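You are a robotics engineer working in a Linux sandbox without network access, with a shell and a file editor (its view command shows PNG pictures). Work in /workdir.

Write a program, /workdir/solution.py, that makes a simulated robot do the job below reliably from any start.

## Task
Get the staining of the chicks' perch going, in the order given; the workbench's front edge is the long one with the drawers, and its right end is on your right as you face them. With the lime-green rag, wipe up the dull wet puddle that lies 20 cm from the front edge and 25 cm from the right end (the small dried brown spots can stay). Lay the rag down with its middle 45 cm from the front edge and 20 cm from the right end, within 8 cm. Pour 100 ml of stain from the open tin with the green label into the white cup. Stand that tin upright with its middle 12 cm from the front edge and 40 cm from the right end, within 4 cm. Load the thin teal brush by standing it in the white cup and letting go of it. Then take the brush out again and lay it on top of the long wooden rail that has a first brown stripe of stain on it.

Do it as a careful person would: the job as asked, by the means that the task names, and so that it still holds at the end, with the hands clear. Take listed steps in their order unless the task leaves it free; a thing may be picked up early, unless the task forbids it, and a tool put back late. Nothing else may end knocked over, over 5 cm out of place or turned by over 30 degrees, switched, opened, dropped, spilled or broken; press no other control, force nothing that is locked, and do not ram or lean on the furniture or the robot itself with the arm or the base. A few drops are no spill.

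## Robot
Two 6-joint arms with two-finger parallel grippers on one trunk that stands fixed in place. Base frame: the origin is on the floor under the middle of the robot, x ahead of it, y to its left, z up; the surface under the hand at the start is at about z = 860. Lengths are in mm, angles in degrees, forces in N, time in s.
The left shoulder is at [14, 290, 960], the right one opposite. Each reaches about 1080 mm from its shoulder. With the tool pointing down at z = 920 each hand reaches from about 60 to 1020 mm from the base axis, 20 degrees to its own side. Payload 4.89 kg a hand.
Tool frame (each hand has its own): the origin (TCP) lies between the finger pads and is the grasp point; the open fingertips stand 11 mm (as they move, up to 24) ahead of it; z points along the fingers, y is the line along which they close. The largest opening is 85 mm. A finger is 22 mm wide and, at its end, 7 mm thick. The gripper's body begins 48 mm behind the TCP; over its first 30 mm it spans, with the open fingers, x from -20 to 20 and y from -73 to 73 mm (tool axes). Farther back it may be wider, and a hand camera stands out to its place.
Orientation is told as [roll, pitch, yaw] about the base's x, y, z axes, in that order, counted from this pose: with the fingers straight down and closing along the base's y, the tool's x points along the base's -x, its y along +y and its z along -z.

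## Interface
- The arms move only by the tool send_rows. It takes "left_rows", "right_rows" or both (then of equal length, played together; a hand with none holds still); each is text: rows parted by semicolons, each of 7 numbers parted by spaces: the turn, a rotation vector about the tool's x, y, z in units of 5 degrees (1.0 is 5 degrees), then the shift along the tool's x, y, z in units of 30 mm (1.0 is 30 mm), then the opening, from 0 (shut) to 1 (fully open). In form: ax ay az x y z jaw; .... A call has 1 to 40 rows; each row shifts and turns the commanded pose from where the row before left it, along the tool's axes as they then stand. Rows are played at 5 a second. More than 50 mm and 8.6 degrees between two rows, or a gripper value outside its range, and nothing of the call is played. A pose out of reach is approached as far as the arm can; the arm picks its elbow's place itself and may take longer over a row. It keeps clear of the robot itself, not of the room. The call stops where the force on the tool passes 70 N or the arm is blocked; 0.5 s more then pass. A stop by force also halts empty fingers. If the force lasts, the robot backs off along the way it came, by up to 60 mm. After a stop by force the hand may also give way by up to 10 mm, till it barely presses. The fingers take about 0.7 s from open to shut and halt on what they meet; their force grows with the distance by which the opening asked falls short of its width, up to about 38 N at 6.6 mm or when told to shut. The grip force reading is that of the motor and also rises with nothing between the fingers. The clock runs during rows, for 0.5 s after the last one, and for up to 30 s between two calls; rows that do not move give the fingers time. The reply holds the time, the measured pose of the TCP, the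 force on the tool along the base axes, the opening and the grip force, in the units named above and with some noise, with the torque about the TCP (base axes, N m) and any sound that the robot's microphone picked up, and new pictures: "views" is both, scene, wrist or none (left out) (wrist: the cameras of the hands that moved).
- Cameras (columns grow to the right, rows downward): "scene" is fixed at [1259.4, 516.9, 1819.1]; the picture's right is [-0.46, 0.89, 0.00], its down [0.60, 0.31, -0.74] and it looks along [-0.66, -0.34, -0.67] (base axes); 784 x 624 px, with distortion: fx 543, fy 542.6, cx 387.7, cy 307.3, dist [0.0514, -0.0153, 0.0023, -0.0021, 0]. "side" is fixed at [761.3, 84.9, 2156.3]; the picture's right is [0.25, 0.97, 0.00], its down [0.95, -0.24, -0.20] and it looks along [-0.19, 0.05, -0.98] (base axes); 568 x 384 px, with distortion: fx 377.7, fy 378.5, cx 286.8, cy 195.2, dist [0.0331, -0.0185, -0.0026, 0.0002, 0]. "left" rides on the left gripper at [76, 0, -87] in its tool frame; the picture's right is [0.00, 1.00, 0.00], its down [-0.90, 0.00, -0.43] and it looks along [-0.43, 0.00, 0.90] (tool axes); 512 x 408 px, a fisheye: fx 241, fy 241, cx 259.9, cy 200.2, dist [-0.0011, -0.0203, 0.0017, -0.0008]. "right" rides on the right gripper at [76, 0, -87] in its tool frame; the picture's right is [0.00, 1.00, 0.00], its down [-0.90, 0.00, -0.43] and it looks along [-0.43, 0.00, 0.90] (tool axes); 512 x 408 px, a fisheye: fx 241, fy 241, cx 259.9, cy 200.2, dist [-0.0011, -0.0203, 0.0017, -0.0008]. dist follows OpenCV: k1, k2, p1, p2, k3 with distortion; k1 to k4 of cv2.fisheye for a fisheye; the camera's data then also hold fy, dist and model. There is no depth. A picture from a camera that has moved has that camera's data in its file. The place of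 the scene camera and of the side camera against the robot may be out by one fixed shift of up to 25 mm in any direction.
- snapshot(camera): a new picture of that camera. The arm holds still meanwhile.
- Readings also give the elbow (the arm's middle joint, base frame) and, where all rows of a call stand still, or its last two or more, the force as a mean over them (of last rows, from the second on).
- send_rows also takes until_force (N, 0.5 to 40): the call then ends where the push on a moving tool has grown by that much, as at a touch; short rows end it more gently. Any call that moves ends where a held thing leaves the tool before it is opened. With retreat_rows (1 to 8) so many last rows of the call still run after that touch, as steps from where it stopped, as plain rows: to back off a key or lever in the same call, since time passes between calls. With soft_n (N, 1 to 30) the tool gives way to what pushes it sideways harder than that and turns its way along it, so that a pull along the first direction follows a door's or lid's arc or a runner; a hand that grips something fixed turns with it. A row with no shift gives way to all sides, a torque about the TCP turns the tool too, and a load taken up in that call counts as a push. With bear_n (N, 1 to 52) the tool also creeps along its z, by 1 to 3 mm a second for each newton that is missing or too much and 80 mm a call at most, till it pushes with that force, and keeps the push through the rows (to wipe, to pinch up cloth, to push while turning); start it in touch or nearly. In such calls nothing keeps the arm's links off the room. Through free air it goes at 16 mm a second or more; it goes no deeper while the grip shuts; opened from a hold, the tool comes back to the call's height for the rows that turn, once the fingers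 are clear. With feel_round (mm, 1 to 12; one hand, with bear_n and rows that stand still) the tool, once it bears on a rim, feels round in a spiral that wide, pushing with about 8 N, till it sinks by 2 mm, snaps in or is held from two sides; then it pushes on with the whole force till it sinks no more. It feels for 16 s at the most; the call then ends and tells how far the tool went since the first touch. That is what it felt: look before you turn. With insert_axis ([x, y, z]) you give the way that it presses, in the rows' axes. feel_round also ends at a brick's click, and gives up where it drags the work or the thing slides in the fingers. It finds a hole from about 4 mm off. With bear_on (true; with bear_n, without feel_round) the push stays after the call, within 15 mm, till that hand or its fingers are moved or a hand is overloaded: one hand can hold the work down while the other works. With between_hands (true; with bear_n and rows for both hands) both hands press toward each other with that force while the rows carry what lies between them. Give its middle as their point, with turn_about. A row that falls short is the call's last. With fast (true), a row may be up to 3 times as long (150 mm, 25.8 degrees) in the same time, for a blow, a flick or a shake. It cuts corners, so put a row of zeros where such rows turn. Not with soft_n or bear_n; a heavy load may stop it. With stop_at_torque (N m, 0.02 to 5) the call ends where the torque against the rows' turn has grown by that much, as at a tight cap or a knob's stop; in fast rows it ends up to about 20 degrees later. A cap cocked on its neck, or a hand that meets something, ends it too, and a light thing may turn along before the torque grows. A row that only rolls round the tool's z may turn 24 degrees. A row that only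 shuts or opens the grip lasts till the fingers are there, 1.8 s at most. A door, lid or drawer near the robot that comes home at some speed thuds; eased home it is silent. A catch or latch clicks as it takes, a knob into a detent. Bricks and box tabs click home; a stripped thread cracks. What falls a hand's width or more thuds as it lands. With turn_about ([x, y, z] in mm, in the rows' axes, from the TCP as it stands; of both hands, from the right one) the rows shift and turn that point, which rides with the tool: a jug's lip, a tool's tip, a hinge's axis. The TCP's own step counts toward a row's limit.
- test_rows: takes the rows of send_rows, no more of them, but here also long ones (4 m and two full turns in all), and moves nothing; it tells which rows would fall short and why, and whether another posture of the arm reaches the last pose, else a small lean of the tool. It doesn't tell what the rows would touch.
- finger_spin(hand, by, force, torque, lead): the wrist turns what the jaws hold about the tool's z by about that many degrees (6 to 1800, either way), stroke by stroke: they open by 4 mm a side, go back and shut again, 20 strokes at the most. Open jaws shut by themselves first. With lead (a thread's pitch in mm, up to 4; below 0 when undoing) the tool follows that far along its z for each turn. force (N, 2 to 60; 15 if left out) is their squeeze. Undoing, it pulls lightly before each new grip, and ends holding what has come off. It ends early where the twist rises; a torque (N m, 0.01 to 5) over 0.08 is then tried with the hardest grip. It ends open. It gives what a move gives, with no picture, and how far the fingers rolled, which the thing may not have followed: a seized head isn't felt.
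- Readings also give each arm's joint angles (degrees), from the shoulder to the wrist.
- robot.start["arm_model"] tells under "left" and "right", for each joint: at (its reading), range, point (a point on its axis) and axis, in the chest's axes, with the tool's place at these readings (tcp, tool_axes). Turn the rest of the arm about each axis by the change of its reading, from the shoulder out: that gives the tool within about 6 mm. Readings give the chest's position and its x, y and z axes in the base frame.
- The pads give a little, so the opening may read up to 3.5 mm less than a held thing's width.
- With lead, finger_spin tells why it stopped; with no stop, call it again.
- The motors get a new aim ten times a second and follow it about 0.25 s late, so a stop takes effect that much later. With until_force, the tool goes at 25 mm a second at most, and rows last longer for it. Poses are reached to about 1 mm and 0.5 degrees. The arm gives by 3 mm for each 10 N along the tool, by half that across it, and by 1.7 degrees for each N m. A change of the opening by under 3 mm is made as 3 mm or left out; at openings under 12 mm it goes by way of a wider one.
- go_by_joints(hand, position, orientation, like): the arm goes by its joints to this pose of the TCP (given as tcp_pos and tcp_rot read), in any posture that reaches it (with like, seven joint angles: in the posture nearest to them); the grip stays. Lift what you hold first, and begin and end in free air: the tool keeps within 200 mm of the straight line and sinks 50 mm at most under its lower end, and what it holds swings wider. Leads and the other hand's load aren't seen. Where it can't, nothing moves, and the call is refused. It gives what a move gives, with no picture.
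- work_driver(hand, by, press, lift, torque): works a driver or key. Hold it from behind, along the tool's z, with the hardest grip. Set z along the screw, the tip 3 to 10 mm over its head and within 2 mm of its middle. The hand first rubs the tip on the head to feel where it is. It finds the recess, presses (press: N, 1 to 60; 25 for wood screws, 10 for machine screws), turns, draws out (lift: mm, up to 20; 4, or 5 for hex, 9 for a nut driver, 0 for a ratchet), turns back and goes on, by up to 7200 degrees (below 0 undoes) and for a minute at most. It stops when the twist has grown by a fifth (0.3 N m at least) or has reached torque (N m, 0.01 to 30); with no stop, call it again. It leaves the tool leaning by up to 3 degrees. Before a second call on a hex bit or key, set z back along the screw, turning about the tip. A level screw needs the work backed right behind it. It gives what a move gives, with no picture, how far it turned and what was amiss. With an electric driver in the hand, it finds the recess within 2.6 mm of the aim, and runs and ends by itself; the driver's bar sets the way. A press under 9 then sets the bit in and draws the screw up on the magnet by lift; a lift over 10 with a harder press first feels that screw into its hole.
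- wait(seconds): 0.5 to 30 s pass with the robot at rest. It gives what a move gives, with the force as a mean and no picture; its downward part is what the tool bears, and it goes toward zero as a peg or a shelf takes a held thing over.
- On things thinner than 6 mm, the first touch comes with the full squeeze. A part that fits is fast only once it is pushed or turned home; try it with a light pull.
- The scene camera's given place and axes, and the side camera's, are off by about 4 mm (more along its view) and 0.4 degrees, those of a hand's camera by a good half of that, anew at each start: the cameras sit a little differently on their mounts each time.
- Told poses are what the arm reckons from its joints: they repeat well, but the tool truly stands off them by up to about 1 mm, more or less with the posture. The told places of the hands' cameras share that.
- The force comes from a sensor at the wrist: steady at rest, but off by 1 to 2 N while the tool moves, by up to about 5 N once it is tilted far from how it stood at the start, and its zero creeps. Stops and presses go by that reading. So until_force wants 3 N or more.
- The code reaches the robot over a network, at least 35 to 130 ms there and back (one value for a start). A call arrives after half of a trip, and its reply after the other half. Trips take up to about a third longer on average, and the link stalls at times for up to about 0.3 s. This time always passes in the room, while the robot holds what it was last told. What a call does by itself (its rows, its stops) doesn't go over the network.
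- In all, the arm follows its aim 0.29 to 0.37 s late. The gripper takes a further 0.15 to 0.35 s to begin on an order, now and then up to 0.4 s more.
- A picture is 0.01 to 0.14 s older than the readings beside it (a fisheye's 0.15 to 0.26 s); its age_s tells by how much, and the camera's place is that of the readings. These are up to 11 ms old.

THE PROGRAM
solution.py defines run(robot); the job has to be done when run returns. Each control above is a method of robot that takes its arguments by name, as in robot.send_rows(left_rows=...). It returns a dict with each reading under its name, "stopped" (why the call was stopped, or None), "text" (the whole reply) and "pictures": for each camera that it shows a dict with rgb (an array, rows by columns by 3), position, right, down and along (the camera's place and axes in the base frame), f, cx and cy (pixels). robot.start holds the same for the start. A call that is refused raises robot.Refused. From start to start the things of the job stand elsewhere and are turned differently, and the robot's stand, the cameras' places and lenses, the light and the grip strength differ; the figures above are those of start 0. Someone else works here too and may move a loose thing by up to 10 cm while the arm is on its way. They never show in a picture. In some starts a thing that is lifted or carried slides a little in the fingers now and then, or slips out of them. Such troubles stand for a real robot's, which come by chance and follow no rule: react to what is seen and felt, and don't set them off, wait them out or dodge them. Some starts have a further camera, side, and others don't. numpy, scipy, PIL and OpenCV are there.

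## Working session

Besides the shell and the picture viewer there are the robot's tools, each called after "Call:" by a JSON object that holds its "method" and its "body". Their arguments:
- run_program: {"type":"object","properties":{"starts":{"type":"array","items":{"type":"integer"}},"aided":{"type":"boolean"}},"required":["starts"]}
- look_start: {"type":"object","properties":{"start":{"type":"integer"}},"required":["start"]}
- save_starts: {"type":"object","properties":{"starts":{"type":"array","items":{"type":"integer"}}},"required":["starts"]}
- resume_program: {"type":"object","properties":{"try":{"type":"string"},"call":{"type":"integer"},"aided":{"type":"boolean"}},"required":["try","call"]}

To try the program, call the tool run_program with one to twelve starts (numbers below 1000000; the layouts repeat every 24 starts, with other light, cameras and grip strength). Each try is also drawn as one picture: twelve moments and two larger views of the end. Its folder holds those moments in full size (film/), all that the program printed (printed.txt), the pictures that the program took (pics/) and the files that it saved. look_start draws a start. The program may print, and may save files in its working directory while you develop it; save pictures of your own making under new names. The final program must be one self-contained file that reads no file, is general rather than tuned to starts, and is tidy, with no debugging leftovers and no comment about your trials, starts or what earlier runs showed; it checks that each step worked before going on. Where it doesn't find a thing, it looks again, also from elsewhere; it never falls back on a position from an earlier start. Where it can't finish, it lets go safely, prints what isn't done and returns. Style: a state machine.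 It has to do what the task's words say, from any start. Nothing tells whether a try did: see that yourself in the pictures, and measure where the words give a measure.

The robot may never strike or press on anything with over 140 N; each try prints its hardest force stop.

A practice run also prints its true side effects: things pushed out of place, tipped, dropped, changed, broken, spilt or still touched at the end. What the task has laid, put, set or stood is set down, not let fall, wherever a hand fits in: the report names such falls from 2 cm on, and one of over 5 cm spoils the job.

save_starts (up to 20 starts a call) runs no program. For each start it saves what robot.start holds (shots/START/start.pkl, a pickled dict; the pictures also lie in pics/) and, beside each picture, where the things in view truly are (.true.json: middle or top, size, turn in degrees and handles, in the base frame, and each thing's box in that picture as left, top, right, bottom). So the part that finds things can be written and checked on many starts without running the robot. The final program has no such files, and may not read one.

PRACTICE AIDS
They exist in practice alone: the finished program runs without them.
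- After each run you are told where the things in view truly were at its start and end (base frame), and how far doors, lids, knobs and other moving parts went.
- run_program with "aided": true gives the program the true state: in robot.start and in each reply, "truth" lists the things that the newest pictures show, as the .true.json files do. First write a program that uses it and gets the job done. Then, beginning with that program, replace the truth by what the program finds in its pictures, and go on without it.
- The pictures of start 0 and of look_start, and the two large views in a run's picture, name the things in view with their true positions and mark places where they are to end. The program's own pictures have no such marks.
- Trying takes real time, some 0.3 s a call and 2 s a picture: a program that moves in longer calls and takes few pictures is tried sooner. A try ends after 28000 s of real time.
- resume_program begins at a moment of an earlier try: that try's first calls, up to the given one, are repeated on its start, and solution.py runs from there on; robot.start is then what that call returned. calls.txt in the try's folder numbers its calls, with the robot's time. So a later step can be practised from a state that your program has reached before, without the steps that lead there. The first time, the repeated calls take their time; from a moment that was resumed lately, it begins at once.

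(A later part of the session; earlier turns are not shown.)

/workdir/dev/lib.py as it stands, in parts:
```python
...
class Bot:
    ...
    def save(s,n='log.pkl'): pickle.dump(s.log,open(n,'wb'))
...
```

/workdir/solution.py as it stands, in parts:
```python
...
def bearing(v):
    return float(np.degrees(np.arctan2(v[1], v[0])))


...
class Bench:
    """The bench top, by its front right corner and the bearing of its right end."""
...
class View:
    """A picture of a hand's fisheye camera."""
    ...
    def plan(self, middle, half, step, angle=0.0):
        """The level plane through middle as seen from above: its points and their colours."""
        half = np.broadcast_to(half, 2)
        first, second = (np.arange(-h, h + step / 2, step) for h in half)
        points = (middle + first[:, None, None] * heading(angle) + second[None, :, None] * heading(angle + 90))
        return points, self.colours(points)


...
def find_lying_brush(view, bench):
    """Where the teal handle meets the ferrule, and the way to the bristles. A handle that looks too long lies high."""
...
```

View /workdir/v/m1.png

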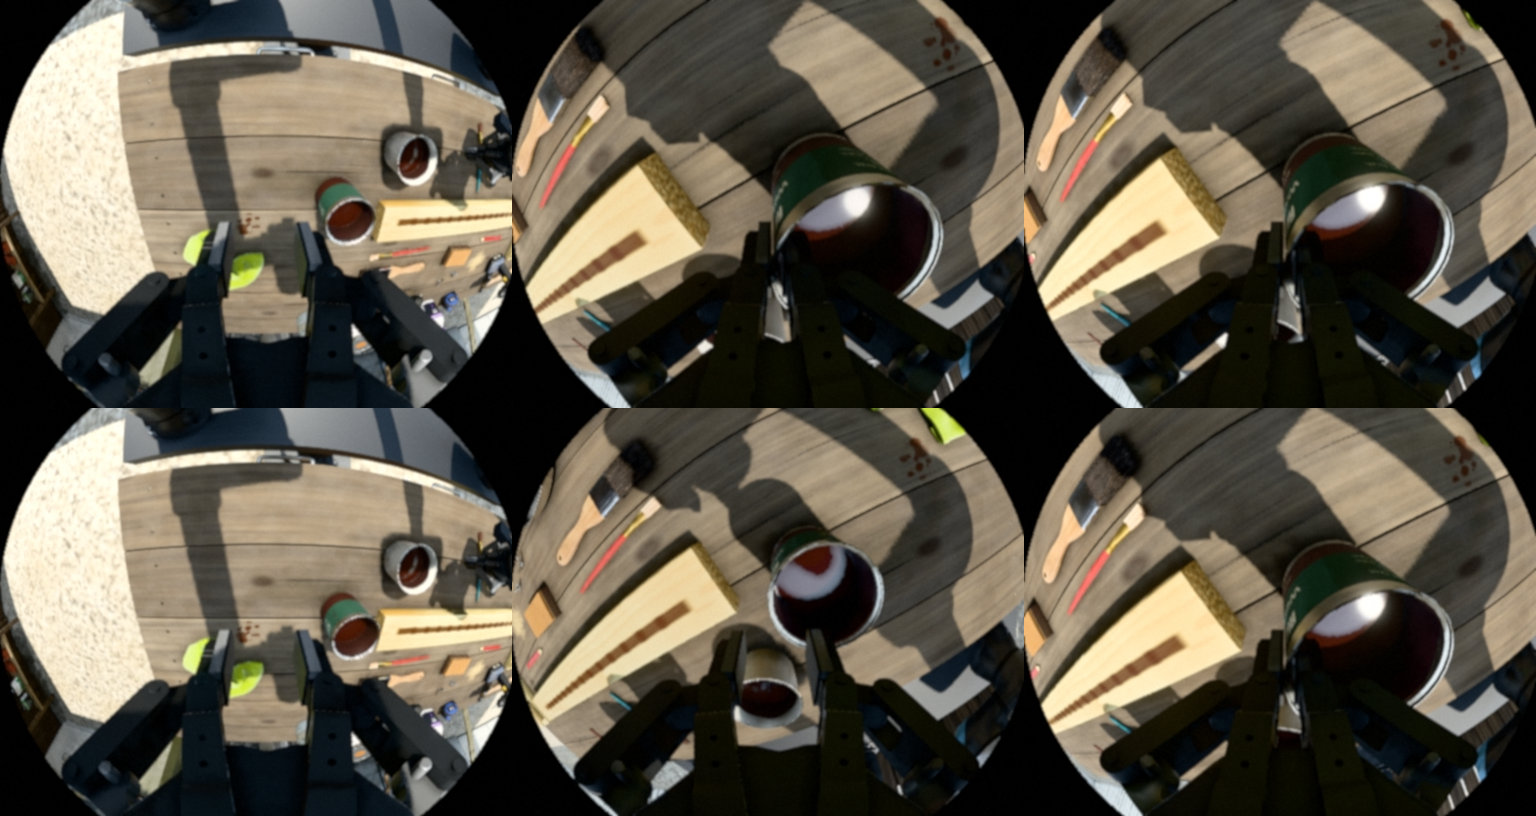

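View /workdir/v/m2.png

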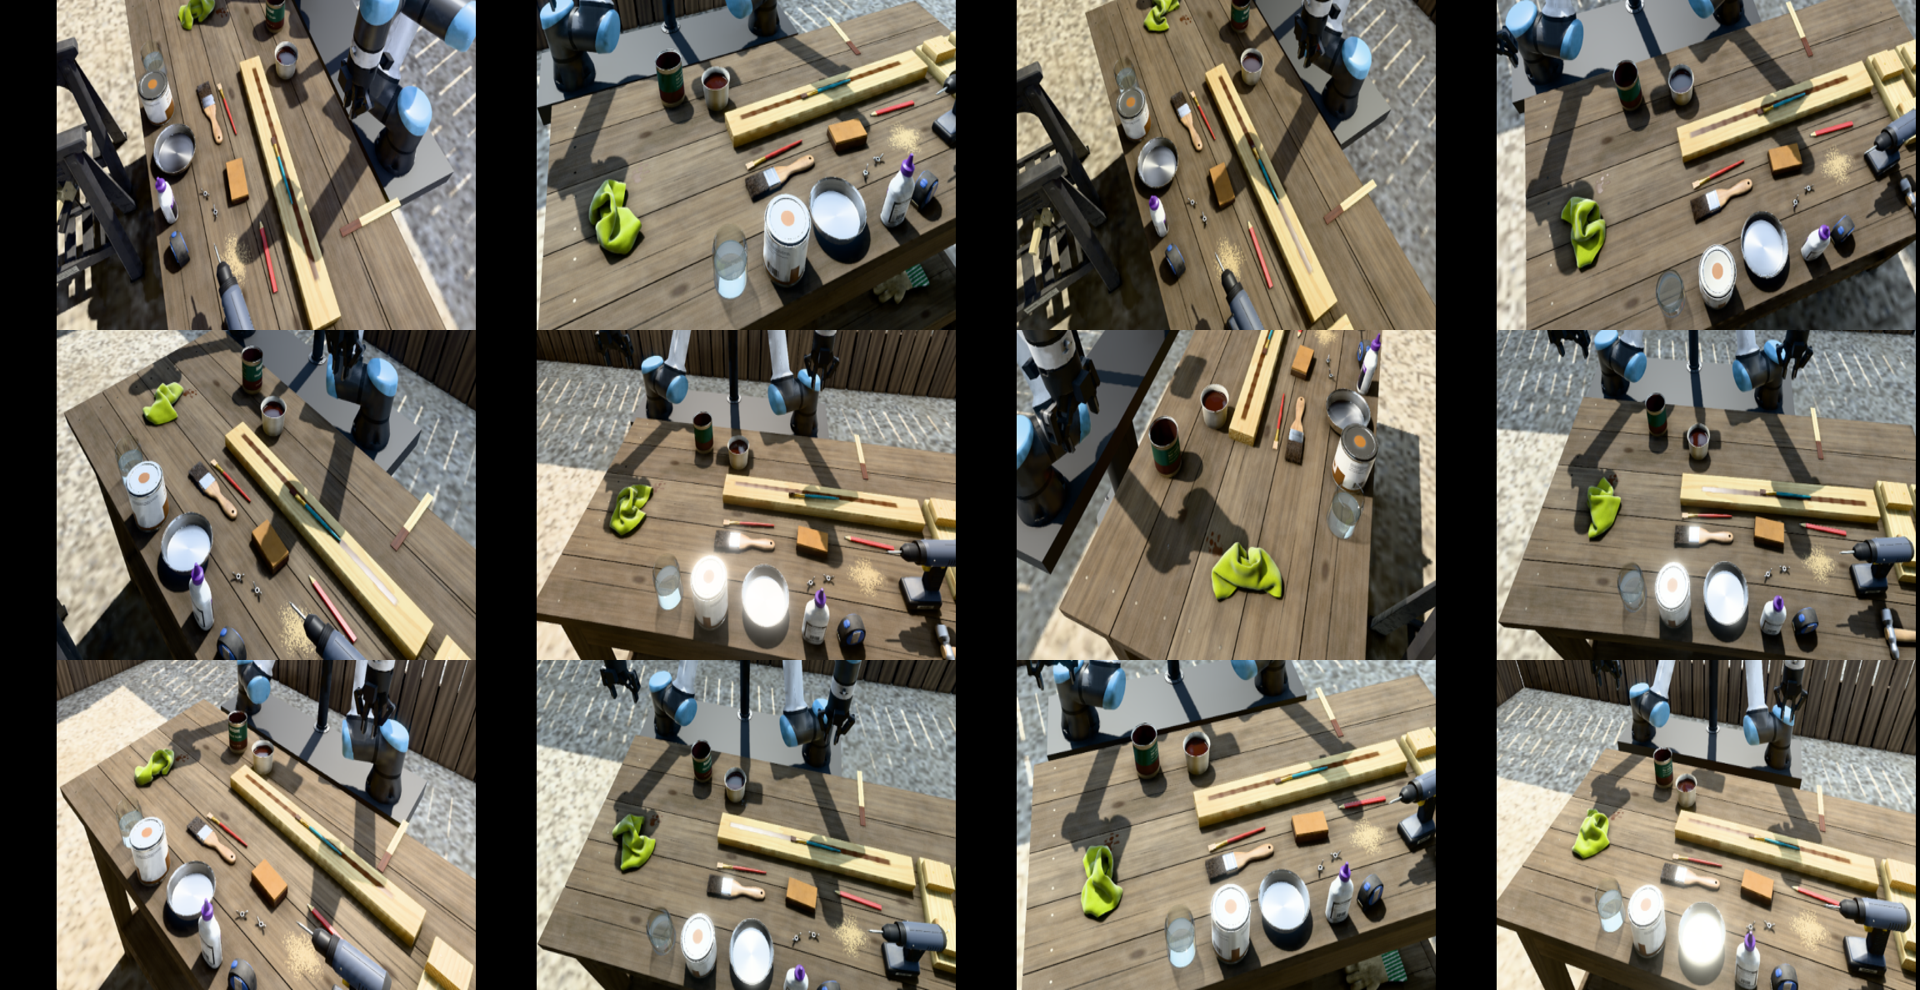

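Call:
{"method": "run_program", "body": {"starts": [123,124,125,126,127,128,129,130,131,132,133,134], "aided": false}}

```text
start 123: the program ran to its end; ended at 286 s after 151 calls; force stops 0; side effects: none; picture: runs/019_start123/film.png
truly, at the start (base frame, mm): microfibre rag middle [822.0, -262.0, 863.0], its own corners [[688.0, -143.0, 863.0], [701.0, -387.0, 863.0], [947.0, -376.0, 863.0], [935.0, -133.0, 863.0]], 100% lying open; workbench top [595.0, 370.0, 860.0], turned -90.0 degrees; open stain tin middle [530.0, 10.0, 918.0], turned -90.0 degrees; stain cup middle [393.0, 123.0, 896.0], turned 57.0 degrees; teal brush middle [252.0, 268.0, 865.0], turned -116.0 degrees; long perch rail middle [540.0, 500.0, 879.0], turned -90.0 degrees; red brush middle [650.0, 230.0, 865.0], turned -86.0 degrees; wide paint brush middle [715.0, 220.0, 868.0], turned -87.0 degrees
truly, at the end (base frame, mm): microfibre rag middle [652.0, -213.0, 881.0], its own corners [[589.0, -159.0, 863.0], [625.0, -305.0, 864.0], [718.0, -241.0, 866.0], [677.0, -194.0, 867.0]], 38% lying open; workbench top [595.0, 370.0, 860.0], turned -90.0 degrees; open stain tin middle [330.0, -25.0, 918.0], turned -82.0 degrees; stain cup middle [393.0, 124.0, 896.0], turned 57.0 degrees; teal brush middle [537.0, 514.0, 903.0], turned -91.0 degrees; long perch rail middle [540.0, 500.0, 879.0], turned -90.0 degrees; stirring stick middle [285.0, 720.0, 862.0], turned -90.0 degrees; middle bench drawer middle [416.0, 370.0, 730.0], slid to 0.0 (shut 0.0, open 330.0); sanding block middle [685.0, 470.0, 875.0], turned -96.0 degrees
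truly, parts that move: middle bench drawer slides from 0 (shut) to 330 (open) mm: 0 at the start, 0 to 0 on the way, 0 at the end; right bench drawer slides from 0 (shut) to 330 (open) mm: 0 at the start, 0 to 0 on the way, 0 at the end; drill chuck turns from 0 (shut) to 360 (open) degrees: 0 at the start, 0 to 0 on the way, 0 at the end; left bench drawer slides from 0 (shut) to 330 (open) mm: 0 at the start, 0 to 0 on the way, 0 at the end; drill trigger slides from 0 (shut) to 8 (open) mm: -0 at the start, -0 to -0 on the way, -0 at the end
Poured 96 ml.
The job is done.

start 124: the program ran to its end; ended at 293 s after 152 calls; force stops 0; side effects: none; picture: runs/019_start124/film.png
truly, at the start (base frame, mm): microfibre rag middle [822.0, -362.0, 863.0], its own corners [[688.0, -243.0, 863.0], [701.0, -487.0, 863.0], [947.0, -476.0, 863.0], [935.0, -233.0, 863.0]], 100% lying open; workbench top [595.0, 270.0, 860.0], turned -90.0 degrees; open stain tin middle [450.0, -93.0, 918.0], turned 167.0 degrees; stain cup middle [390.0, 50.0, 896.0], turned -90.0 degrees; teal brush middle [350.0, 198.0, 865.0], turned 44.0 degrees; long perch rail middle [540.0, 400.0, 879.0], turned -90.0 degrees; red brush middle [650.0, 130.0, 865.0], turned -86.0 degrees
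truly, at the end (base frame, mm): microfibre rag middle [660.0, -347.0, 882.0], its own corners [[606.0, -365.0, 869.0], [640.0, -358.0, 863.0], [710.0, -357.0, 863.0], [701.0, -290.0, 863.0]], 29% lying open; workbench top [595.0, 270.0, 860.0], turned -90.0 degrees; open stain tin middle [330.0, -129.0, 918.0], turned 170.0 degrees; stain cup middle [392.0, 51.0, 896.0], turned -91.0 degrees; teal brush middle [542.0, 377.0, 903.0], turned -89.0 degrees; long perch rail middle [540.0, 400.0, 879.0], turned -90.0 degrees; stirring stick middle [285.0, 620.0, 862.0], turned -90.0 degrees; sanding block middle [685.0, 370.0, 875.0], turned -96.0 degrees
truly, parts that move: right bench drawer slides from 0 (shut) to 330 (open) mm: 0 at the start, 0 to 0 on the way, 0 at the end; middle bench drawer slides from 0 (shut) to 330 (open) mm: 0 at the start, 0 to 0 on the way, 0 at the end; drill chuck turns from 0 (shut) to 360 (open) degrees: 0 at the start, 0 to 0 on the way, 0 at the end; drill trigger slides from 0 (shut) to 8 (open) mm: -0 at the start, -0 to -0 on the way, -0 at the end
Poured 97 ml.
The job is done.

start 125: the program ran to its end; ended at 294 s after 151 calls; force stops 0; side effects: none; picture: runs/019_start125/film.png
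truly, at the start (base frame, mm): microfibre rag middle [872.0, -312.0, 863.0], its own corners [[738.0, -193.0, 863.0], [751.0, -436.0, 863.0], [997.0, -426.0, 863.0], [985.0, -182.0, 863.0]], 100% lying open; workbench top [645.0, 320.0, 860.0], turned -90.0 degrees; open stain tin middle [563.0, -31.0, 918.0], turned 120.0 degrees; stain cup middle [452.0, 133.0, 896.0], turned -91.0 degrees; teal brush middle [383.0, 318.0, 865.0], turned -42.0 degrees; long perch rail middle [590.0, 450.0, 879.0], turned -90.0 degrees; red brush middle [700.0, 180.0, 865.0], turned -86.0 degrees
truly, at the end (base frame, mm): microfibre rag middle [716.0, -267.0, 882.0], its own corners [[663.0, -263.0, 867.0], [699.0, -307.0, 863.0], [769.0, -287.0, 863.0], [726.0, -251.0, 863.0]], 31% lying open; workbench top [645.0, 320.0, 860.0], turned -90.0 degrees; open stain tin middle [383.0, -73.0, 918.0], turned 124.0 degrees; stain cup middle [452.0, 133.0, 896.0], turned -91.0 degrees; teal brush middle [585.0, 460.0, 903.0], turned -90.0 degrees; long perch rail middle [590.0, 450.0, 879.0], turned -90.0 degrees; stirring stick middle [335.0, 670.0, 862.0], turned -90.0 degrees
truly, parts that move: right bench drawer slides from 0 (shut) to 330 (open) mm: 0 at the start, 0 to 0 on the way, 0 at the end; middle bench drawer slides from 0 (shut) to 330 (open) mm: 0 at the start, 0 to 0 on the way, 0 at the end; drill chuck turns from 0 (shut) to 360 (open) degrees: 0 at the start, 0 to 0 on the way, 0 at the end; drill trigger slides from 0 (shut) to 8 (open) mm: -0 at the start, -0 to -0 on the way, -0 at the end; drill direction switch slides from 0 (shut) to 8 (open) mm: 0 at the start, 0 to 0 on the way, 0 at the end
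Poured 95 ml.
The job is done.

start 126: the program ran to its end; ended at 287 s after 152 calls; force stops 0; side effects: none; picture: runs/019_start126/film.png
truly, at the start (base frame, mm): microfibre rag middle [822.0, -312.0, 863.0], its own corners [[688.0, -193.0, 863.0], [701.0, -437.0, 863.0], [947.0, -426.0, 863.0], [935.0, -183.0, 863.0]], 100% lying open; workbench top [595.0, 320.0, 860.0], turned -90.0 degrees; open stain tin middle [530.0, -40.0, 918.0], turned -90.0 degrees; stain cup middle [382.0, 63.0, 896.0], turned -149.0 degrees; teal brush middle [286.0, 320.0, 865.0], turned -145.0 degrees; long perch rail middle [540.0, 450.0, 879.0], turned -90.0 degrees; red brush middle [650.0, 180.0, 865.0], turned -86.0 degrees; wide paint brush middle [715.0, 170.0, 868.0], turned -87.0 degrees; sanding block middle [685.0, 420.0, 875.0], turned -96.0 degrees
truly, at the end (base frame, mm): microfibre rag middle [666.0, -274.0, 881.0], its own corners [[629.0, -253.0, 862.0], [597.0, -309.0, 863.0], [728.0, -306.0, 863.0], [723.0, -281.0, 863.0]], 29% lying open; workbench top [595.0, 320.0, 860.0], turned -90.0 degrees; open stain tin middle [336.0, -80.0, 918.0], turned -88.0 degrees; stain cup middle [383.0, 64.0, 896.0], turned -150.0 degrees; teal brush middle [531.0, 464.0, 903.0], turned -91.0 degrees; long perch rail middle [540.0, 450.0, 879.0], turned -90.0 degrees; stirring stick middle [285.0, 670.0, 862.0], turned -90.0 degrees; sanding block middle [685.0, 420.0, 875.0], turned -96.0 degrees; middle bench drawer middle [416.0, 320.0, 730.0], slid to 0.0 (shut 0.0, open 330.0)
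truly, parts that move: middle bench drawer slides from 0 (shut) to 330 (open) mm: 0 at the start, 0 to 0 on the way, 0 at the end; right bench drawer slides from 0 (shut) to 330 (open) mm: 0 at the start, 0 to 0 on the way, 0 at the end; drill chuck turns from 0 (shut) to 360 (open) degrees: 0 at the start, 0 to 0 on the way, 0 at the end; drill trigger slides from 0 (shut) to 8 (open) mm: -0 at the start, -0 to -0 on the way, -0 at the end; drill direction switch slides from 0 (shut) to 8 (open) mm: 0 at the start, 0 to 0 on the way, 0 at the end; left bench drawer slides from 0 (shut) to 330 (open) mm: 0 at the start, 0 to 0 on the way, 0 at the end
Poured 105 ml.
The job is done.

start 127: the program ran to its end; ended at 277 s after 147 calls; force stops 0; side effects: none; picture: runs/019_start127/film.png
truly, at the start (base frame, mm): microfibre rag middle [922.0, -462.0, 863.0], its own corners [[788.0, -343.0, 863.0], [801.0, -587.0, 863.0], [1047.0, -576.0, 863.0], [1035.0, -333.0, 863.0]], 100% lying open; workbench top [695.0, 170.0, 860.0], turned -90.0 degrees; open stain tin middle [630.0, -190.0, 918.0], turned -90.0 degrees; stain cup middle [425.0, -51.0, 896.0], turned 87.0 degrees; teal brush middle [382.0, 56.0, 865.0], turned -159.0 degrees; long perch rail middle [640.0, 300.0, 879.0], turned -90.0 degrees
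truly, at the end (base frame, mm): microfibre rag middle [765.0, -457.0, 879.0], its own corners [[730.0, -375.0, 863.0], [738.0, -545.0, 863.0], [795.0, -466.0, 865.0], [806.0, -432.0, 863.0]], 31% lying open; workbench top [695.0, 170.0, 860.0], turned -90.0 degrees; open stain tin middle [431.0, -225.0, 918.0], turned -88.0 degrees; stain cup middle [425.0, -51.0, 896.0], turned 87.0 degrees; teal brush middle [639.0, 311.0, 903.0], turned -90.0 degrees; long perch rail middle [640.0, 300.0, 879.0], turned -90.0 degrees; stirring stick middle [385.0, 520.0, 862.0], turned -90.0 degrees
truly, parts that move: right bench drawer slides from 0 (shut) to 330 (open) mm: 0 at the start, 0 to 0 on the way, 0 at the end; middle bench drawer slides from 0 (shut) to 330 (open) mm: 0 at the start, 0 to 0 on the way, 0 at the end; drill chuck turns from 0 (shut) to 360 (open) degrees: 0 at the start, 0 to 0 on the way, 0 at the end; drill trigger slides from 0 (shut) to 8 (open) mm: -0 at the start, -0 to -0 on the way, -0 at the end; drill direction switch slides from 0 (shut) to 8 (open) mm: 0 at the start, 0 to 0 on the way, 0 at the end
Poured 98 ml.
The job is done.

start 128: the program ran to its end; ended at 282 s after 148 calls; force stops 0; side effects: none; picture: runs/019_start128/film.png
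truly, at the start (base frame, mm): microfibre rag middle [972.0, -262.0, 863.0], its own corners [[838.0, -143.0, 863.0], [851.0, -387.0, 863.0], [1097.0, -376.0, 863.0], [1085.0, -133.0, 863.0]], 100% lying open; workbench top [745.0, 370.0, 860.0], turned -90.0 degrees; open stain tin middle [615.0, 16.0, 918.0], turned 25.0 degrees; stain cup middle [553.0, 189.0, 896.0], turned 48.0 degrees; teal brush middle [533.0, 402.0, 865.0], turned -152.0 degrees; long perch rail middle [690.0, 500.0, 879.0], turned -90.0 degrees
truly, at the end (base frame, mm): microfibre rag middle [826.0, -209.0, 880.0], its own corners [[737.0, -228.0, 863.0], [753.0, -244.0, 863.0], [866.0, -236.0, 869.0], [853.0, -146.0, 863.0]], 25% lying open; workbench top [745.0, 370.0, 860.0], turned -90.0 degrees; open stain tin middle [485.0, -30.0, 918.0], turned 28.0 degrees; stain cup middle [553.0, 190.0, 896.0], turned 47.0 degrees; teal brush middle [689.0, 489.0, 903.0], turned -91.0 degrees; long perch rail middle [690.0, 500.0, 879.0], turned -90.0 degrees; stirring stick middle [435.0, 720.0, 862.0], turned -90.0 degrees
truly, parts that move: right bench drawer slides from 0 (shut) to 330 (open) mm: 0 at the start, 0 to 0 on the way, 0 at the end; middle bench drawer slides from 0 (shut) to 330 (open) mm: 0 at the start, 0 to 0 on the way, 0 at the end; drill chuck turns from 0 (shut) to 360 (open) degrees: 0 at the start, 0 to 0 on the way, 0 at the end; drill trigger slides from 0 (shut) to 8 (open) mm: -0 at the start, -0 to -0 on the way, -0 at the end; drill direction switch slides from 0 (shut) to 8 (open) mm: 0 at the start, 0 to 0 on the way, 0 at the end
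Poured 97 ml.
The job is done.

start 129: the program ran to its end; ended at 284 s after 152 calls; force stops 0; side effects: none; picture: runs/019_start129/film.png
truly, at the start (base frame, mm): microfibre rag middle [822.0, -412.0, 863.0], its own corners [[688.0, -293.0, 863.0], [701.0, -536.0, 863.0], [947.0, -526.0, 863.0], [935.0, -282.0, 863.0]], 100% lying open; workbench top [595.0, 220.0, 860.0], turned -90.0 degrees; open stain tin middle [529.0, -154.0, 918.0], turned 174.0 degrees; stain cup middle [377.0, -3.0, 896.0], turned -99.0 degrees; teal brush middle [351.0, 283.0, 865.0], turned 59.0 degrees; long perch rail middle [540.0, 350.0, 879.0], turned -90.0 degrees; red brush middle [650.0, 80.0, 865.0], turned -86.0 degrees; wide paint brush middle [715.0, 70.0, 868.0], turned -87.0 degrees
truly, at the end (base frame, mm): microfibre rag middle [661.0, -361.0, 880.0], its own corners [[635.0, -329.0, 869.0], [585.0, -424.0, 863.0], [709.0, -397.0, 863.0], [695.0, -345.0, 863.0]], 32% lying open; workbench top [595.0, 220.0, 860.0], turned -90.0 degrees; open stain tin middle [329.0, -177.0, 918.0], turned 170.0 degrees; stain cup middle [377.0, -3.0, 896.0], turned -99.0 degrees; teal brush middle [541.0, 368.0, 903.0], turned -89.0 degrees; long perch rail middle [540.0, 350.0, 879.0], turned -90.0 degrees; stirring stick middle [285.0, 570.0, 862.0], turned -90.0 degrees; marking pencil middle [650.0, 531.0, 864.0], turned -94.0 degrees
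truly, parts that move: right bench drawer slides from 0 (shut) to 330 (open) mm: 0 at the start, 0 to 0 on the way, 0 at the end; middle bench drawer slides from 0 (shut) to 330 (open) mm: 0 at the start, 0 to 0 on the way, 0 at the end; drill chuck turns from 0 (shut) to 360 (open) degrees: 0 at the start, 0 to 0 on the way, 0 at the end; drill trigger slides from 0 (shut) to 8 (open) mm: -0 at the start, -0 to -0 on the way, -0 at the end
Poured 97 ml.
The job is done.

start 130: the program ran to its end; ended at 287 s after 151 calls; force stops 0; side effects: none; picture: runs/019_start130/film.png
truly, at the start (base frame, mm): microfibre rag middle [972.0, -312.0, 863.0], its own corners [[838.0, -193.0, 863.0], [851.0, -437.0, 863.0], [1097.0, -426.0, 863.0], [1085.0, -183.0, 863.0]], 100% lying open; workbench top [745.0, 320.0, 860.0], turned -90.0 degrees; open stain tin middle [657.0, -5.0, 918.0], turned -166.0 degrees; stain cup middle [515.0, 94.0, 896.0], turned 52.0 degrees; teal brush middle [451.0, 273.0, 865.0], turned -178.0 degrees; long perch rail middle [690.0, 450.0, 879.0], turned -90.0 degrees; red brush middle [800.0, 180.0, 865.0], turned -86.0 degrees
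truly, at the end (base frame, mm): microfibre rag middle [833.0, -286.0, 878.0], its own corners [[745.0, -286.0, 863.0], [769.0, -317.0, 863.0], [862.0, -285.0, 864.0], [854.0, -246.0, 863.0]], 30% lying open; workbench top [745.0, 320.0, 860.0], turned -90.0 degrees; open stain tin middle [483.0, -79.0, 918.0], turned -159.0 degrees; stain cup middle [515.0, 94.0, 896.0], turned 52.0 degrees; teal brush middle [696.0, 433.0, 903.0], turned -86.0 degrees; long perch rail middle [690.0, 450.0, 879.0], turned -90.0 degrees; stirring stick middle [435.0, 670.0, 862.0], turned -90.0 degrees
truly, parts that move: right bench drawer slides from 0 (shut) to 330 (open) mm: 0 at the start, 0 to 0 on the way, 0 at the end; middle bench drawer slides from 0 (shut) to 330 (open) mm: 0 at the start, 0 to 0 on the way, 0 at the end; drill chuck turns from 0 (shut) to 360 (open) degrees: 0 at the start, 0 to 0 on the way, 0 at the end; drill trigger slides from 0 (shut) to 8 (open) mm: -0 at the start, -0 to -0 on the way, -0 at the end; drill direction switch slides from 0 (shut) to 8 (open) mm: 0 at the start, 0 to 0 on the way, 0 at the end
Poured 102 ml.
The job is done.

start 131: the program ran to its end; ended at 275 s after 151 calls; force stops 0; side effects: none; picture: runs/019_start131/film.png
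truly, at the start (base frame, mm): microfibre rag middle [872.0, -362.0, 863.0], its own corners [[738.0, -243.0, 863.0], [751.0, -487.0, 863.0], [997.0, -476.0, 863.0], [985.0, -233.0, 863.0]], 100% lying open; workbench top [645.0, 270.0, 860.0], turned -90.0 degrees; open stain tin middle [500.0, -108.0, 918.0], turned -61.0 degrees; stain cup middle [419.0, 79.0, 896.0], turned 0.0 degrees; teal brush middle [389.0, 342.0, 865.0], turned -120.0 degrees; long perch rail middle [590.0, 400.0, 879.0], turned -90.0 degrees
truly, at the end (base frame, mm): microfibre rag middle [714.0, -332.0, 880.0], its own corners [[642.0, -308.0, 863.0], [692.0, -355.0, 863.0], [767.0, -343.0, 863.0], [736.0, -312.0, 864.0]], 30% lying open; workbench top [645.0, 270.0, 860.0], turned -90.0 degrees; open stain tin middle [384.0, -124.0, 918.0], turned -60.0 degrees; stain cup middle [420.0, 79.0, 896.0], turned 0.0 degrees; teal brush middle [588.0, 414.0, 903.0], turned -91.0 degrees; long perch rail middle [590.0, 400.0, 879.0], turned -90.0 degrees; stirring stick middle [335.0, 620.0, 862.0], turned -90.0 degrees
truly, parts that move: right bench drawer slides from 0 (shut) to 330 (open) mm: 0 at the start, 0 to 0 on the way, 0 at the end; middle bench drawer slides from 0 (shut) to 330 (open) mm: 0 at the start, 0 to 0 on the way, 0 at the end; left bench drawer slides from 0 (shut) to 330 (open) mm: 0 at the start, 0 to 0 on the way, 0 at the end; drill chuck turns from 0 (shut) to 360 (open) degrees: 0 at the start, 0 to 0 on the way, 0 at the end; drill trigger slides from 0 (shut) to 8 (open) mm: -0 at the start, -0 to -0 on the way, -0 at the end; drill direction switch slides from 0 (shut) to 8 (open) mm: 0 at the start, 0 to 0 on the way, 0 at the end
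Poured 103 ml.
The job is done.

start 132: the program ran to its end; ended at 289 s after 154 calls; force stops 0; side effects: none; picture: runs/019_start132/film.png
truly, at the start (base frame, mm): microfibre rag middle [822.0, -362.0, 863.0], its own corners [[688.0, -243.0, 863.0], [701.0, -487.0, 863.0], [947.0, -476.0, 863.0], [935.0, -233.0, 863.0]], 100% lying open; workbench top [595.0, 270.0, 860.0], turned -90.0 degrees; open stain tin middle [525.0, -80.0, 918.0], turned -101.0 degrees; stain cup middle [384.0, 94.0, 896.0], turned 108.0 degrees; teal brush middle [350.0, 357.0, 865.0], turned 167.0 degrees; long perch rail middle [540.0, 400.0, 879.0], turned -90.0 degrees; red brush middle [650.0, 130.0, 865.0], turned -86.0 degrees; wide paint brush middle [715.0, 120.0, 868.0], turned -87.0 degrees; sanding block middle [685.0, 370.0, 875.0], turned -96.0 degrees
truly, at the end (base frame, mm): microfibre rag middle [654.0, -368.0, 880.0], its own corners [[594.0, -326.0, 863.0], [630.0, -378.0, 863.0], [676.0, -385.0, 863.0], [724.0, -317.0, 863.0]], 29% lying open; workbench top [595.0, 270.0, 860.0], turned -90.0 degrees; open stain tin middle [331.0, -128.0, 918.0], turned -96.0 degrees; stain cup middle [384.0, 94.0, 896.0], turned 108.0 degrees; teal brush middle [542.0, 376.0, 903.0], turned -90.0 degrees; long perch rail middle [540.0, 400.0, 879.0], turned -90.0 degrees; stirring stick middle [285.0, 620.0, 862.0], turned -90.0 degrees; sanding block middle [685.0, 370.0, 875.0], turned -96.0 degrees
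truly, parts that move: right bench drawer slides from 0 (shut) to 330 (open) mm: 0 at the start, 0 to 0 on the way, 0 at the end; middle bench drawer slides from 0 (shut) to 330 (open) mm: 0 at the start, 0 to 0 on the way, 0 at the end; left bench drawer slides from 0 (shut) to 330 (open) mm: 0 at the start, 0 to 0 on the way, 0 at the end; drill chuck turns from 0 (shut) to 360 (open) degrees: 0 at the start, 0 to 0 on the way, 0 at the end
Poured 99 ml.
take_brush: the brush has moved
The job is done.

start 133: the program ran to its end; ended at 281 s after 157 calls; force stops 0; side effects: none; picture: runs/019_start133/film.png
truly, at the start (base frame, mm): microfibre rag middle [822.0, -262.0, 863.0], its own corners [[688.0, -143.0, 863.0], [701.0, -386.0, 863.0], [947.0, -376.0, 863.0], [935.0, -132.0, 863.0]], 100% lying open; workbench top [595.0, 370.0, 860.0], turned -90.0 degrees; open stain tin middle [493.0, -6.0, 918.0], turned 130.0 degrees; stain cup middle [427.0, 123.0, 896.0], turned 84.0 degrees; teal brush middle [334.0, 397.0, 865.0], turned -148.0 degrees; long perch rail middle [540.0, 500.0, 879.0], turned -90.0 degrees; red brush middle [650.0, 230.0, 865.0], turned -86.0 degrees; sanding block middle [685.0, 470.0, 875.0], turned -96.0 degrees; wide paint brush middle [715.0, 220.0, 868.0], turned -87.0 degrees; wing nut middle [800.0, 460.0, 870.0], turned -50.0 degrees
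truly, at the end (base frame, mm): microfibre rag middle [665.0, -221.0, 876.0], its own corners [[595.0, -214.0, 863.0], [638.0, -251.0, 863.0], [716.0, -263.0, 864.0], [680.0, -211.0, 862.0]], 36% lying open; workbench top [595.0, 370.0, 860.0], turned -90.0 degrees; open stain tin middle [333.0, -29.0, 918.0], turned 125.0 degrees; stain cup middle [427.0, 123.0, 896.0], turned 84.0 degrees; teal brush middle [539.0, 511.0, 903.0], turned -91.0 degrees; long perch rail middle [540.0, 500.0, 879.0], turned -90.0 degrees; stirring stick middle [285.0, 720.0, 862.0], turned -90.0 degrees; middle bench drawer middle [416.0, 370.0, 730.0], slid to 0.0 (shut 0.0, open 330.0); sanding block middle [685.0, 470.0, 875.0], turned -96.0 degrees
truly, parts that move: middle bench drawer slides from 0 (shut) to 330 (open) mm: 0 at the start, 0 to 0 on the way, 0 at the end; right bench drawer slides from 0 (shut) to 330 (open) mm: 0 at the start, 0 to 0 on the way, 0 at the end; drill chuck turns from 0 (shut) to 360 (open) degrees: 0 at the start, 0 to 0 on the way, 0 at the end; drill trigger slides from 0 (shut) to 8 (open) mm: -0 at the start, -0 to -0 on the way, -0 at the end; drill direction switch slides from 0 (shut) to 8 (open) mm: 0 at the start, 0 to 0 on the way, 0 at the end
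Poured 103 ml.
The job is done.

start 134: the program ran to its end; ended at 273 s after 148 calls; force stops 0; side effects: none; picture: runs/019_start134/film.png
truly, at the start (base frame, mm): microfibre rag middle [972.0, -412.0, 863.0], its own corners [[838.0, -293.0, 863.0], [851.0, -537.0, 863.0], [1097.0, -526.0, 863.0], [1085.0, -283.0, 863.0]], 100% lying open; workbench top [745.0, 220.0, 860.0], turned -90.0 degrees; open stain tin middle [648.0, -115.0, 918.0], turned -161.0 degrees; stain cup middle [516.0, -41.0, 896.0], turned 84.0 degrees; teal brush middle [464.0, 248.0, 865.0], turned 154.0 degrees; long perch rail middle [669.0, 342.0, 879.0], turned 94.0 degrees; red brush middle [800.0, 80.0, 865.0], turned -86.0 degrees; middle bench drawer middle [566.0, 220.0, 730.0], slid to 0.0 (shut 0.0, open 330.0)
truly, at the end (base frame, mm): microfibre rag middle [837.0, -356.0, 878.0], its own corners [[735.0, -379.0, 863.0], [748.0, -381.0, 865.0], [877.0, -376.0, 863.0], [851.0, -422.0, 862.0]], 27% lying open; workbench top [745.0, 220.0, 860.0], turned -90.0 degrees; open stain tin middle [484.0, -182.0, 918.0], turned -155.0 degrees; stain cup middle [516.0, -41.0, 896.0], turned 84.0 degrees; teal brush middle [668.0, 368.0, 903.0], turned -85.0 degrees; long perch rail middle [669.0, 342.0, 879.0], turned 94.0 degrees; stirring stick middle [435.0, 570.0, 862.0], turned -90.0 degrees
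truly, parts that move: middle bench drawer slides from 0 (shut) to 330 (open) mm: 0 at the start, 0 to 0 on the way, 0 at the end; right bench drawer slides from 0 (shut) to 330 (open) mm: 0 at the start, 0 to 0 on the way, 0 at the end; drill chuck turns from 0 (shut) to 360 (open) degrees: 0 at the start, 0 to 0 on the way, 0 at the end; drill trigger slides from 0 (shut) to 8 (open) mm: -0 at the start, -0 to -0 on the way, -0 at the end; drill direction switch slides from 0 (shut) to 8 (open) mm: 0 at the start, 0 to 0 on the way, 0 at the end
Poured 98 ml.
The job is done.
```

```bash
cd /workdir && cmp solution.py runs/019_start134/solution.py && python - <<'E'
import numpy as np, glob, json
from PIL import Image
D={111:(595,220,664,-353,335,-179),112:(645,320,705,-313,377,-79),113:(595,370,652,-252,328,-33),114:(595,320,654,-291,330,-80),
115:(595,370,663,-190,328,-25),116:(595,320,660,-301,333,-76),117:(695,170,758,-403,432,-228),118:(595,270,658,-290,327,-127),
119:(645,220,717,-347,382,-177),120:(595,270,648,-334,327,-125),121:(645,220,712,-360,381,-174),122:(695,270,756,-324,434,-129),
123:(595,370,652,-213,330,-25),124:(595,270,660,-347,330,-129),125:(645,320,716,-267,383,-73),126:(595,320,666,-274,336,-80),
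127:(695,170,765,-457,431,-225),128:(745,370,826,-209,485,-30),129:(595,220,661,-361,329,-177),130:(745,320,833,-286,483,-79),
131:(645,270,714,-332,384,-124),132:(595,270,654,-368,331,-128),133:(595,370,665,-221,333,-29),134:(745,220,837,-356,484,-182)}
r=[];t=[]
for s,(x,y,a,b,c,d) in D.items():
    C=np.array([x-385,y-800]); r.append(round(np.linalg.norm(C+[450,200]-[a,b]))); t.append(round(np.linalg.norm(C+[120,400]-[c,d])))
print('rag',r,max(r)); print('tin',t,max(t))
W=Image.new('RGB',(480*4,330*3))
for i,s in enumerate(range(123,135)):
    im=Image.open(sorted(glob.glob(f'runs/019_start{s}/film/*.png'))[-1]); w,h=im.size
    W.paste(im.crop((60,int(h*0.2),w-60,int(h*0.95))).resize((480,330)),(480*(i%4),330*(i//4)))
W.save('v/m2.png')
# puddle before / after, brush standing alone in the cup
W=Image.new('RGB',(160*12,160*2+200))
for i,s in enumerate(range(123,135)):
    fs=sorted(glob.glob(f'runs/019_start{s}/pics/*_right.png'))[1:]
    x,y=D[s][:2]; P=np.array([x-385+200+70,y-800+250,1140])
    near=[f for f in fs if np.linalg.norm(np.array(json.load(open(f[:-4]+'.json'))['position'])-P)<20]
    for k,f in enumerate(near[:2]):
        j=json.load(open(f[:-4]+'.json')); 
        import solution as S
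        j['rgb']=np.array(Image.open(f).convert('RGB'))
        v=S.View(j); _,rgb=v.plan(np.array([P[0]-70,P[1],860.]),100,1.25)
        W.paste(Image.fromarray(rgb.astype('uint8')).resize((160,160)),(160*i,160*k))
    fl=sorted(glob.glob(f'runs/019_start{s}/pics/*_left.png'))
    W.paste(Image.open(fl[-4]).crop((156,40,356,290)).resize((160,200)),(160*i,320))
W.save('v/m1.png')
E
rm -rf __pycache__
```

```text
rag [27, 33, 23, 13, 40, 21, 27, 40, 34, 13, 20, 7, 19, 17, 14, 8, 27, 26, 19, 24, 4, 38, 10, 36] 40
tin [5, 3, 4, 0, 5, 5, 3, 4, 4, 6, 6, 4, 5, 1, 8, 6, 5, 5, 3, 3, 7, 2, 3, 4] 8
```

View /workdir/v/m1.png

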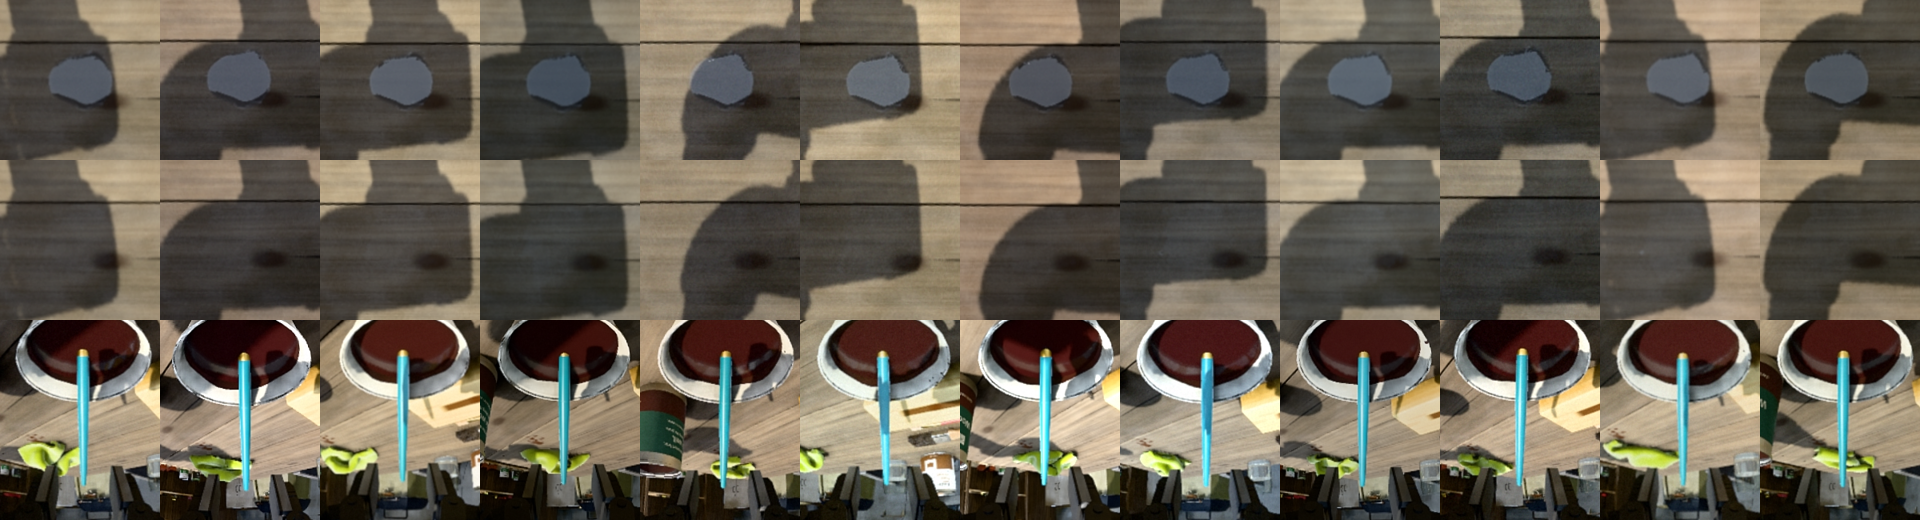

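View /workdir/v/m2.png

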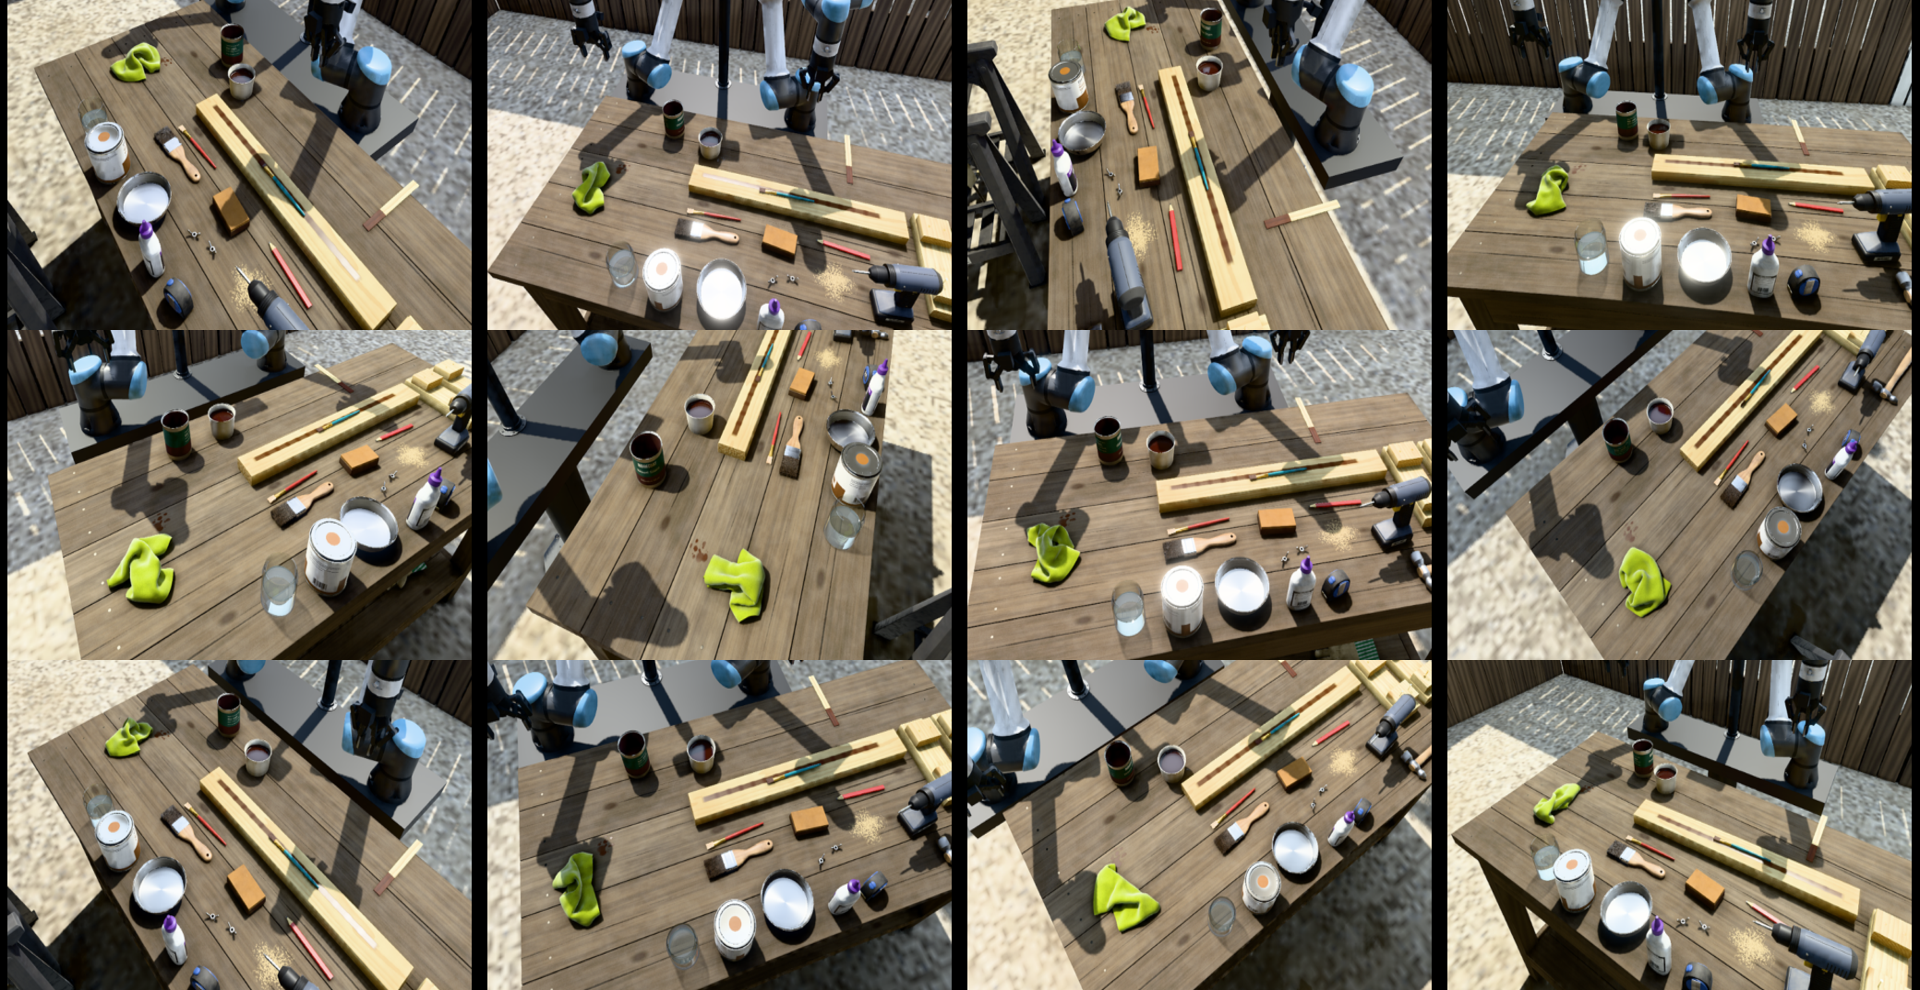

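```bash
cd /workdir && python - <<'E'
import ast,re,glob,json,numpy as np
from PIL import Image
src=open('solution.py').read(); t=ast.parse(src)
names=set()
for n in ast.walk(t):
    if isinstance(n,(ast.FunctionDef,ast.ClassDef)): names.add(n.name)
    if isinstance(n,ast.alias): names.add(n.asname or n.name)
for n in t.body:
    if isinstance(n,ast.Assign):
        for x in n.targets: names|={y.id for y in ast.walk(x) if isinstance(y,ast.Name)}
print('used once:',[n for n in names if len(re.findall(r'\b'+n+r'\b',src))<2])
print('suspect:',re.findall(r'\b(?:open\(|pickle|truth|debug|TODO|trial)\w*',src))
import solution as S
b=S.Bench(np.array([210.,-530,860]),0.)
for f in sorted(glob.glob('runs/019_start132/pics/*_left.png'))[-18:-8]:
    j=json.load(open(f[:-4]+'.json')); j['rgb']=np.array(Image.open(f).convert('RGB'))
    r=S.find_lying_brush(S.View(j),b)
    print(f[-12:],np.round(j['position']),None if r is None else (np.round(r[0]),round(S.bearing(r[1]))))
E
rm -rf __pycache__; cmp solution.py runs/018_start111/solution.py && echo same
```

```text
used once: ['run']
suspect: []
106_left.png [ 274.  170. 1050.] None
108_left.png [ 274.  170. 1050.] None
123_left.png [ 292.  270. 1298.] (array([314., 363., 865.]), 166)
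125_left.png [ 292.  270. 1298.] (array([314., 363., 865.]), 166)
127_left.png [ 315.  364. 1077.] (array([313., 364., 865.]), 166)
129_left.png [ 313.  364. 1018.] (array([301., 434., 865.]), 171)
133_left.png [ 292.  270. 1298.] (array([303., 431., 865.]), 171)
135_left.png [ 304.  432. 1078.] (array([302., 430., 865.]), 171)
137_left.png [ 302.  431. 1017.] (array([301., 431., 865.]), 171)
143_left.png [302. 431. 996.] (array([300., 429., 897.]), 171)
same
```

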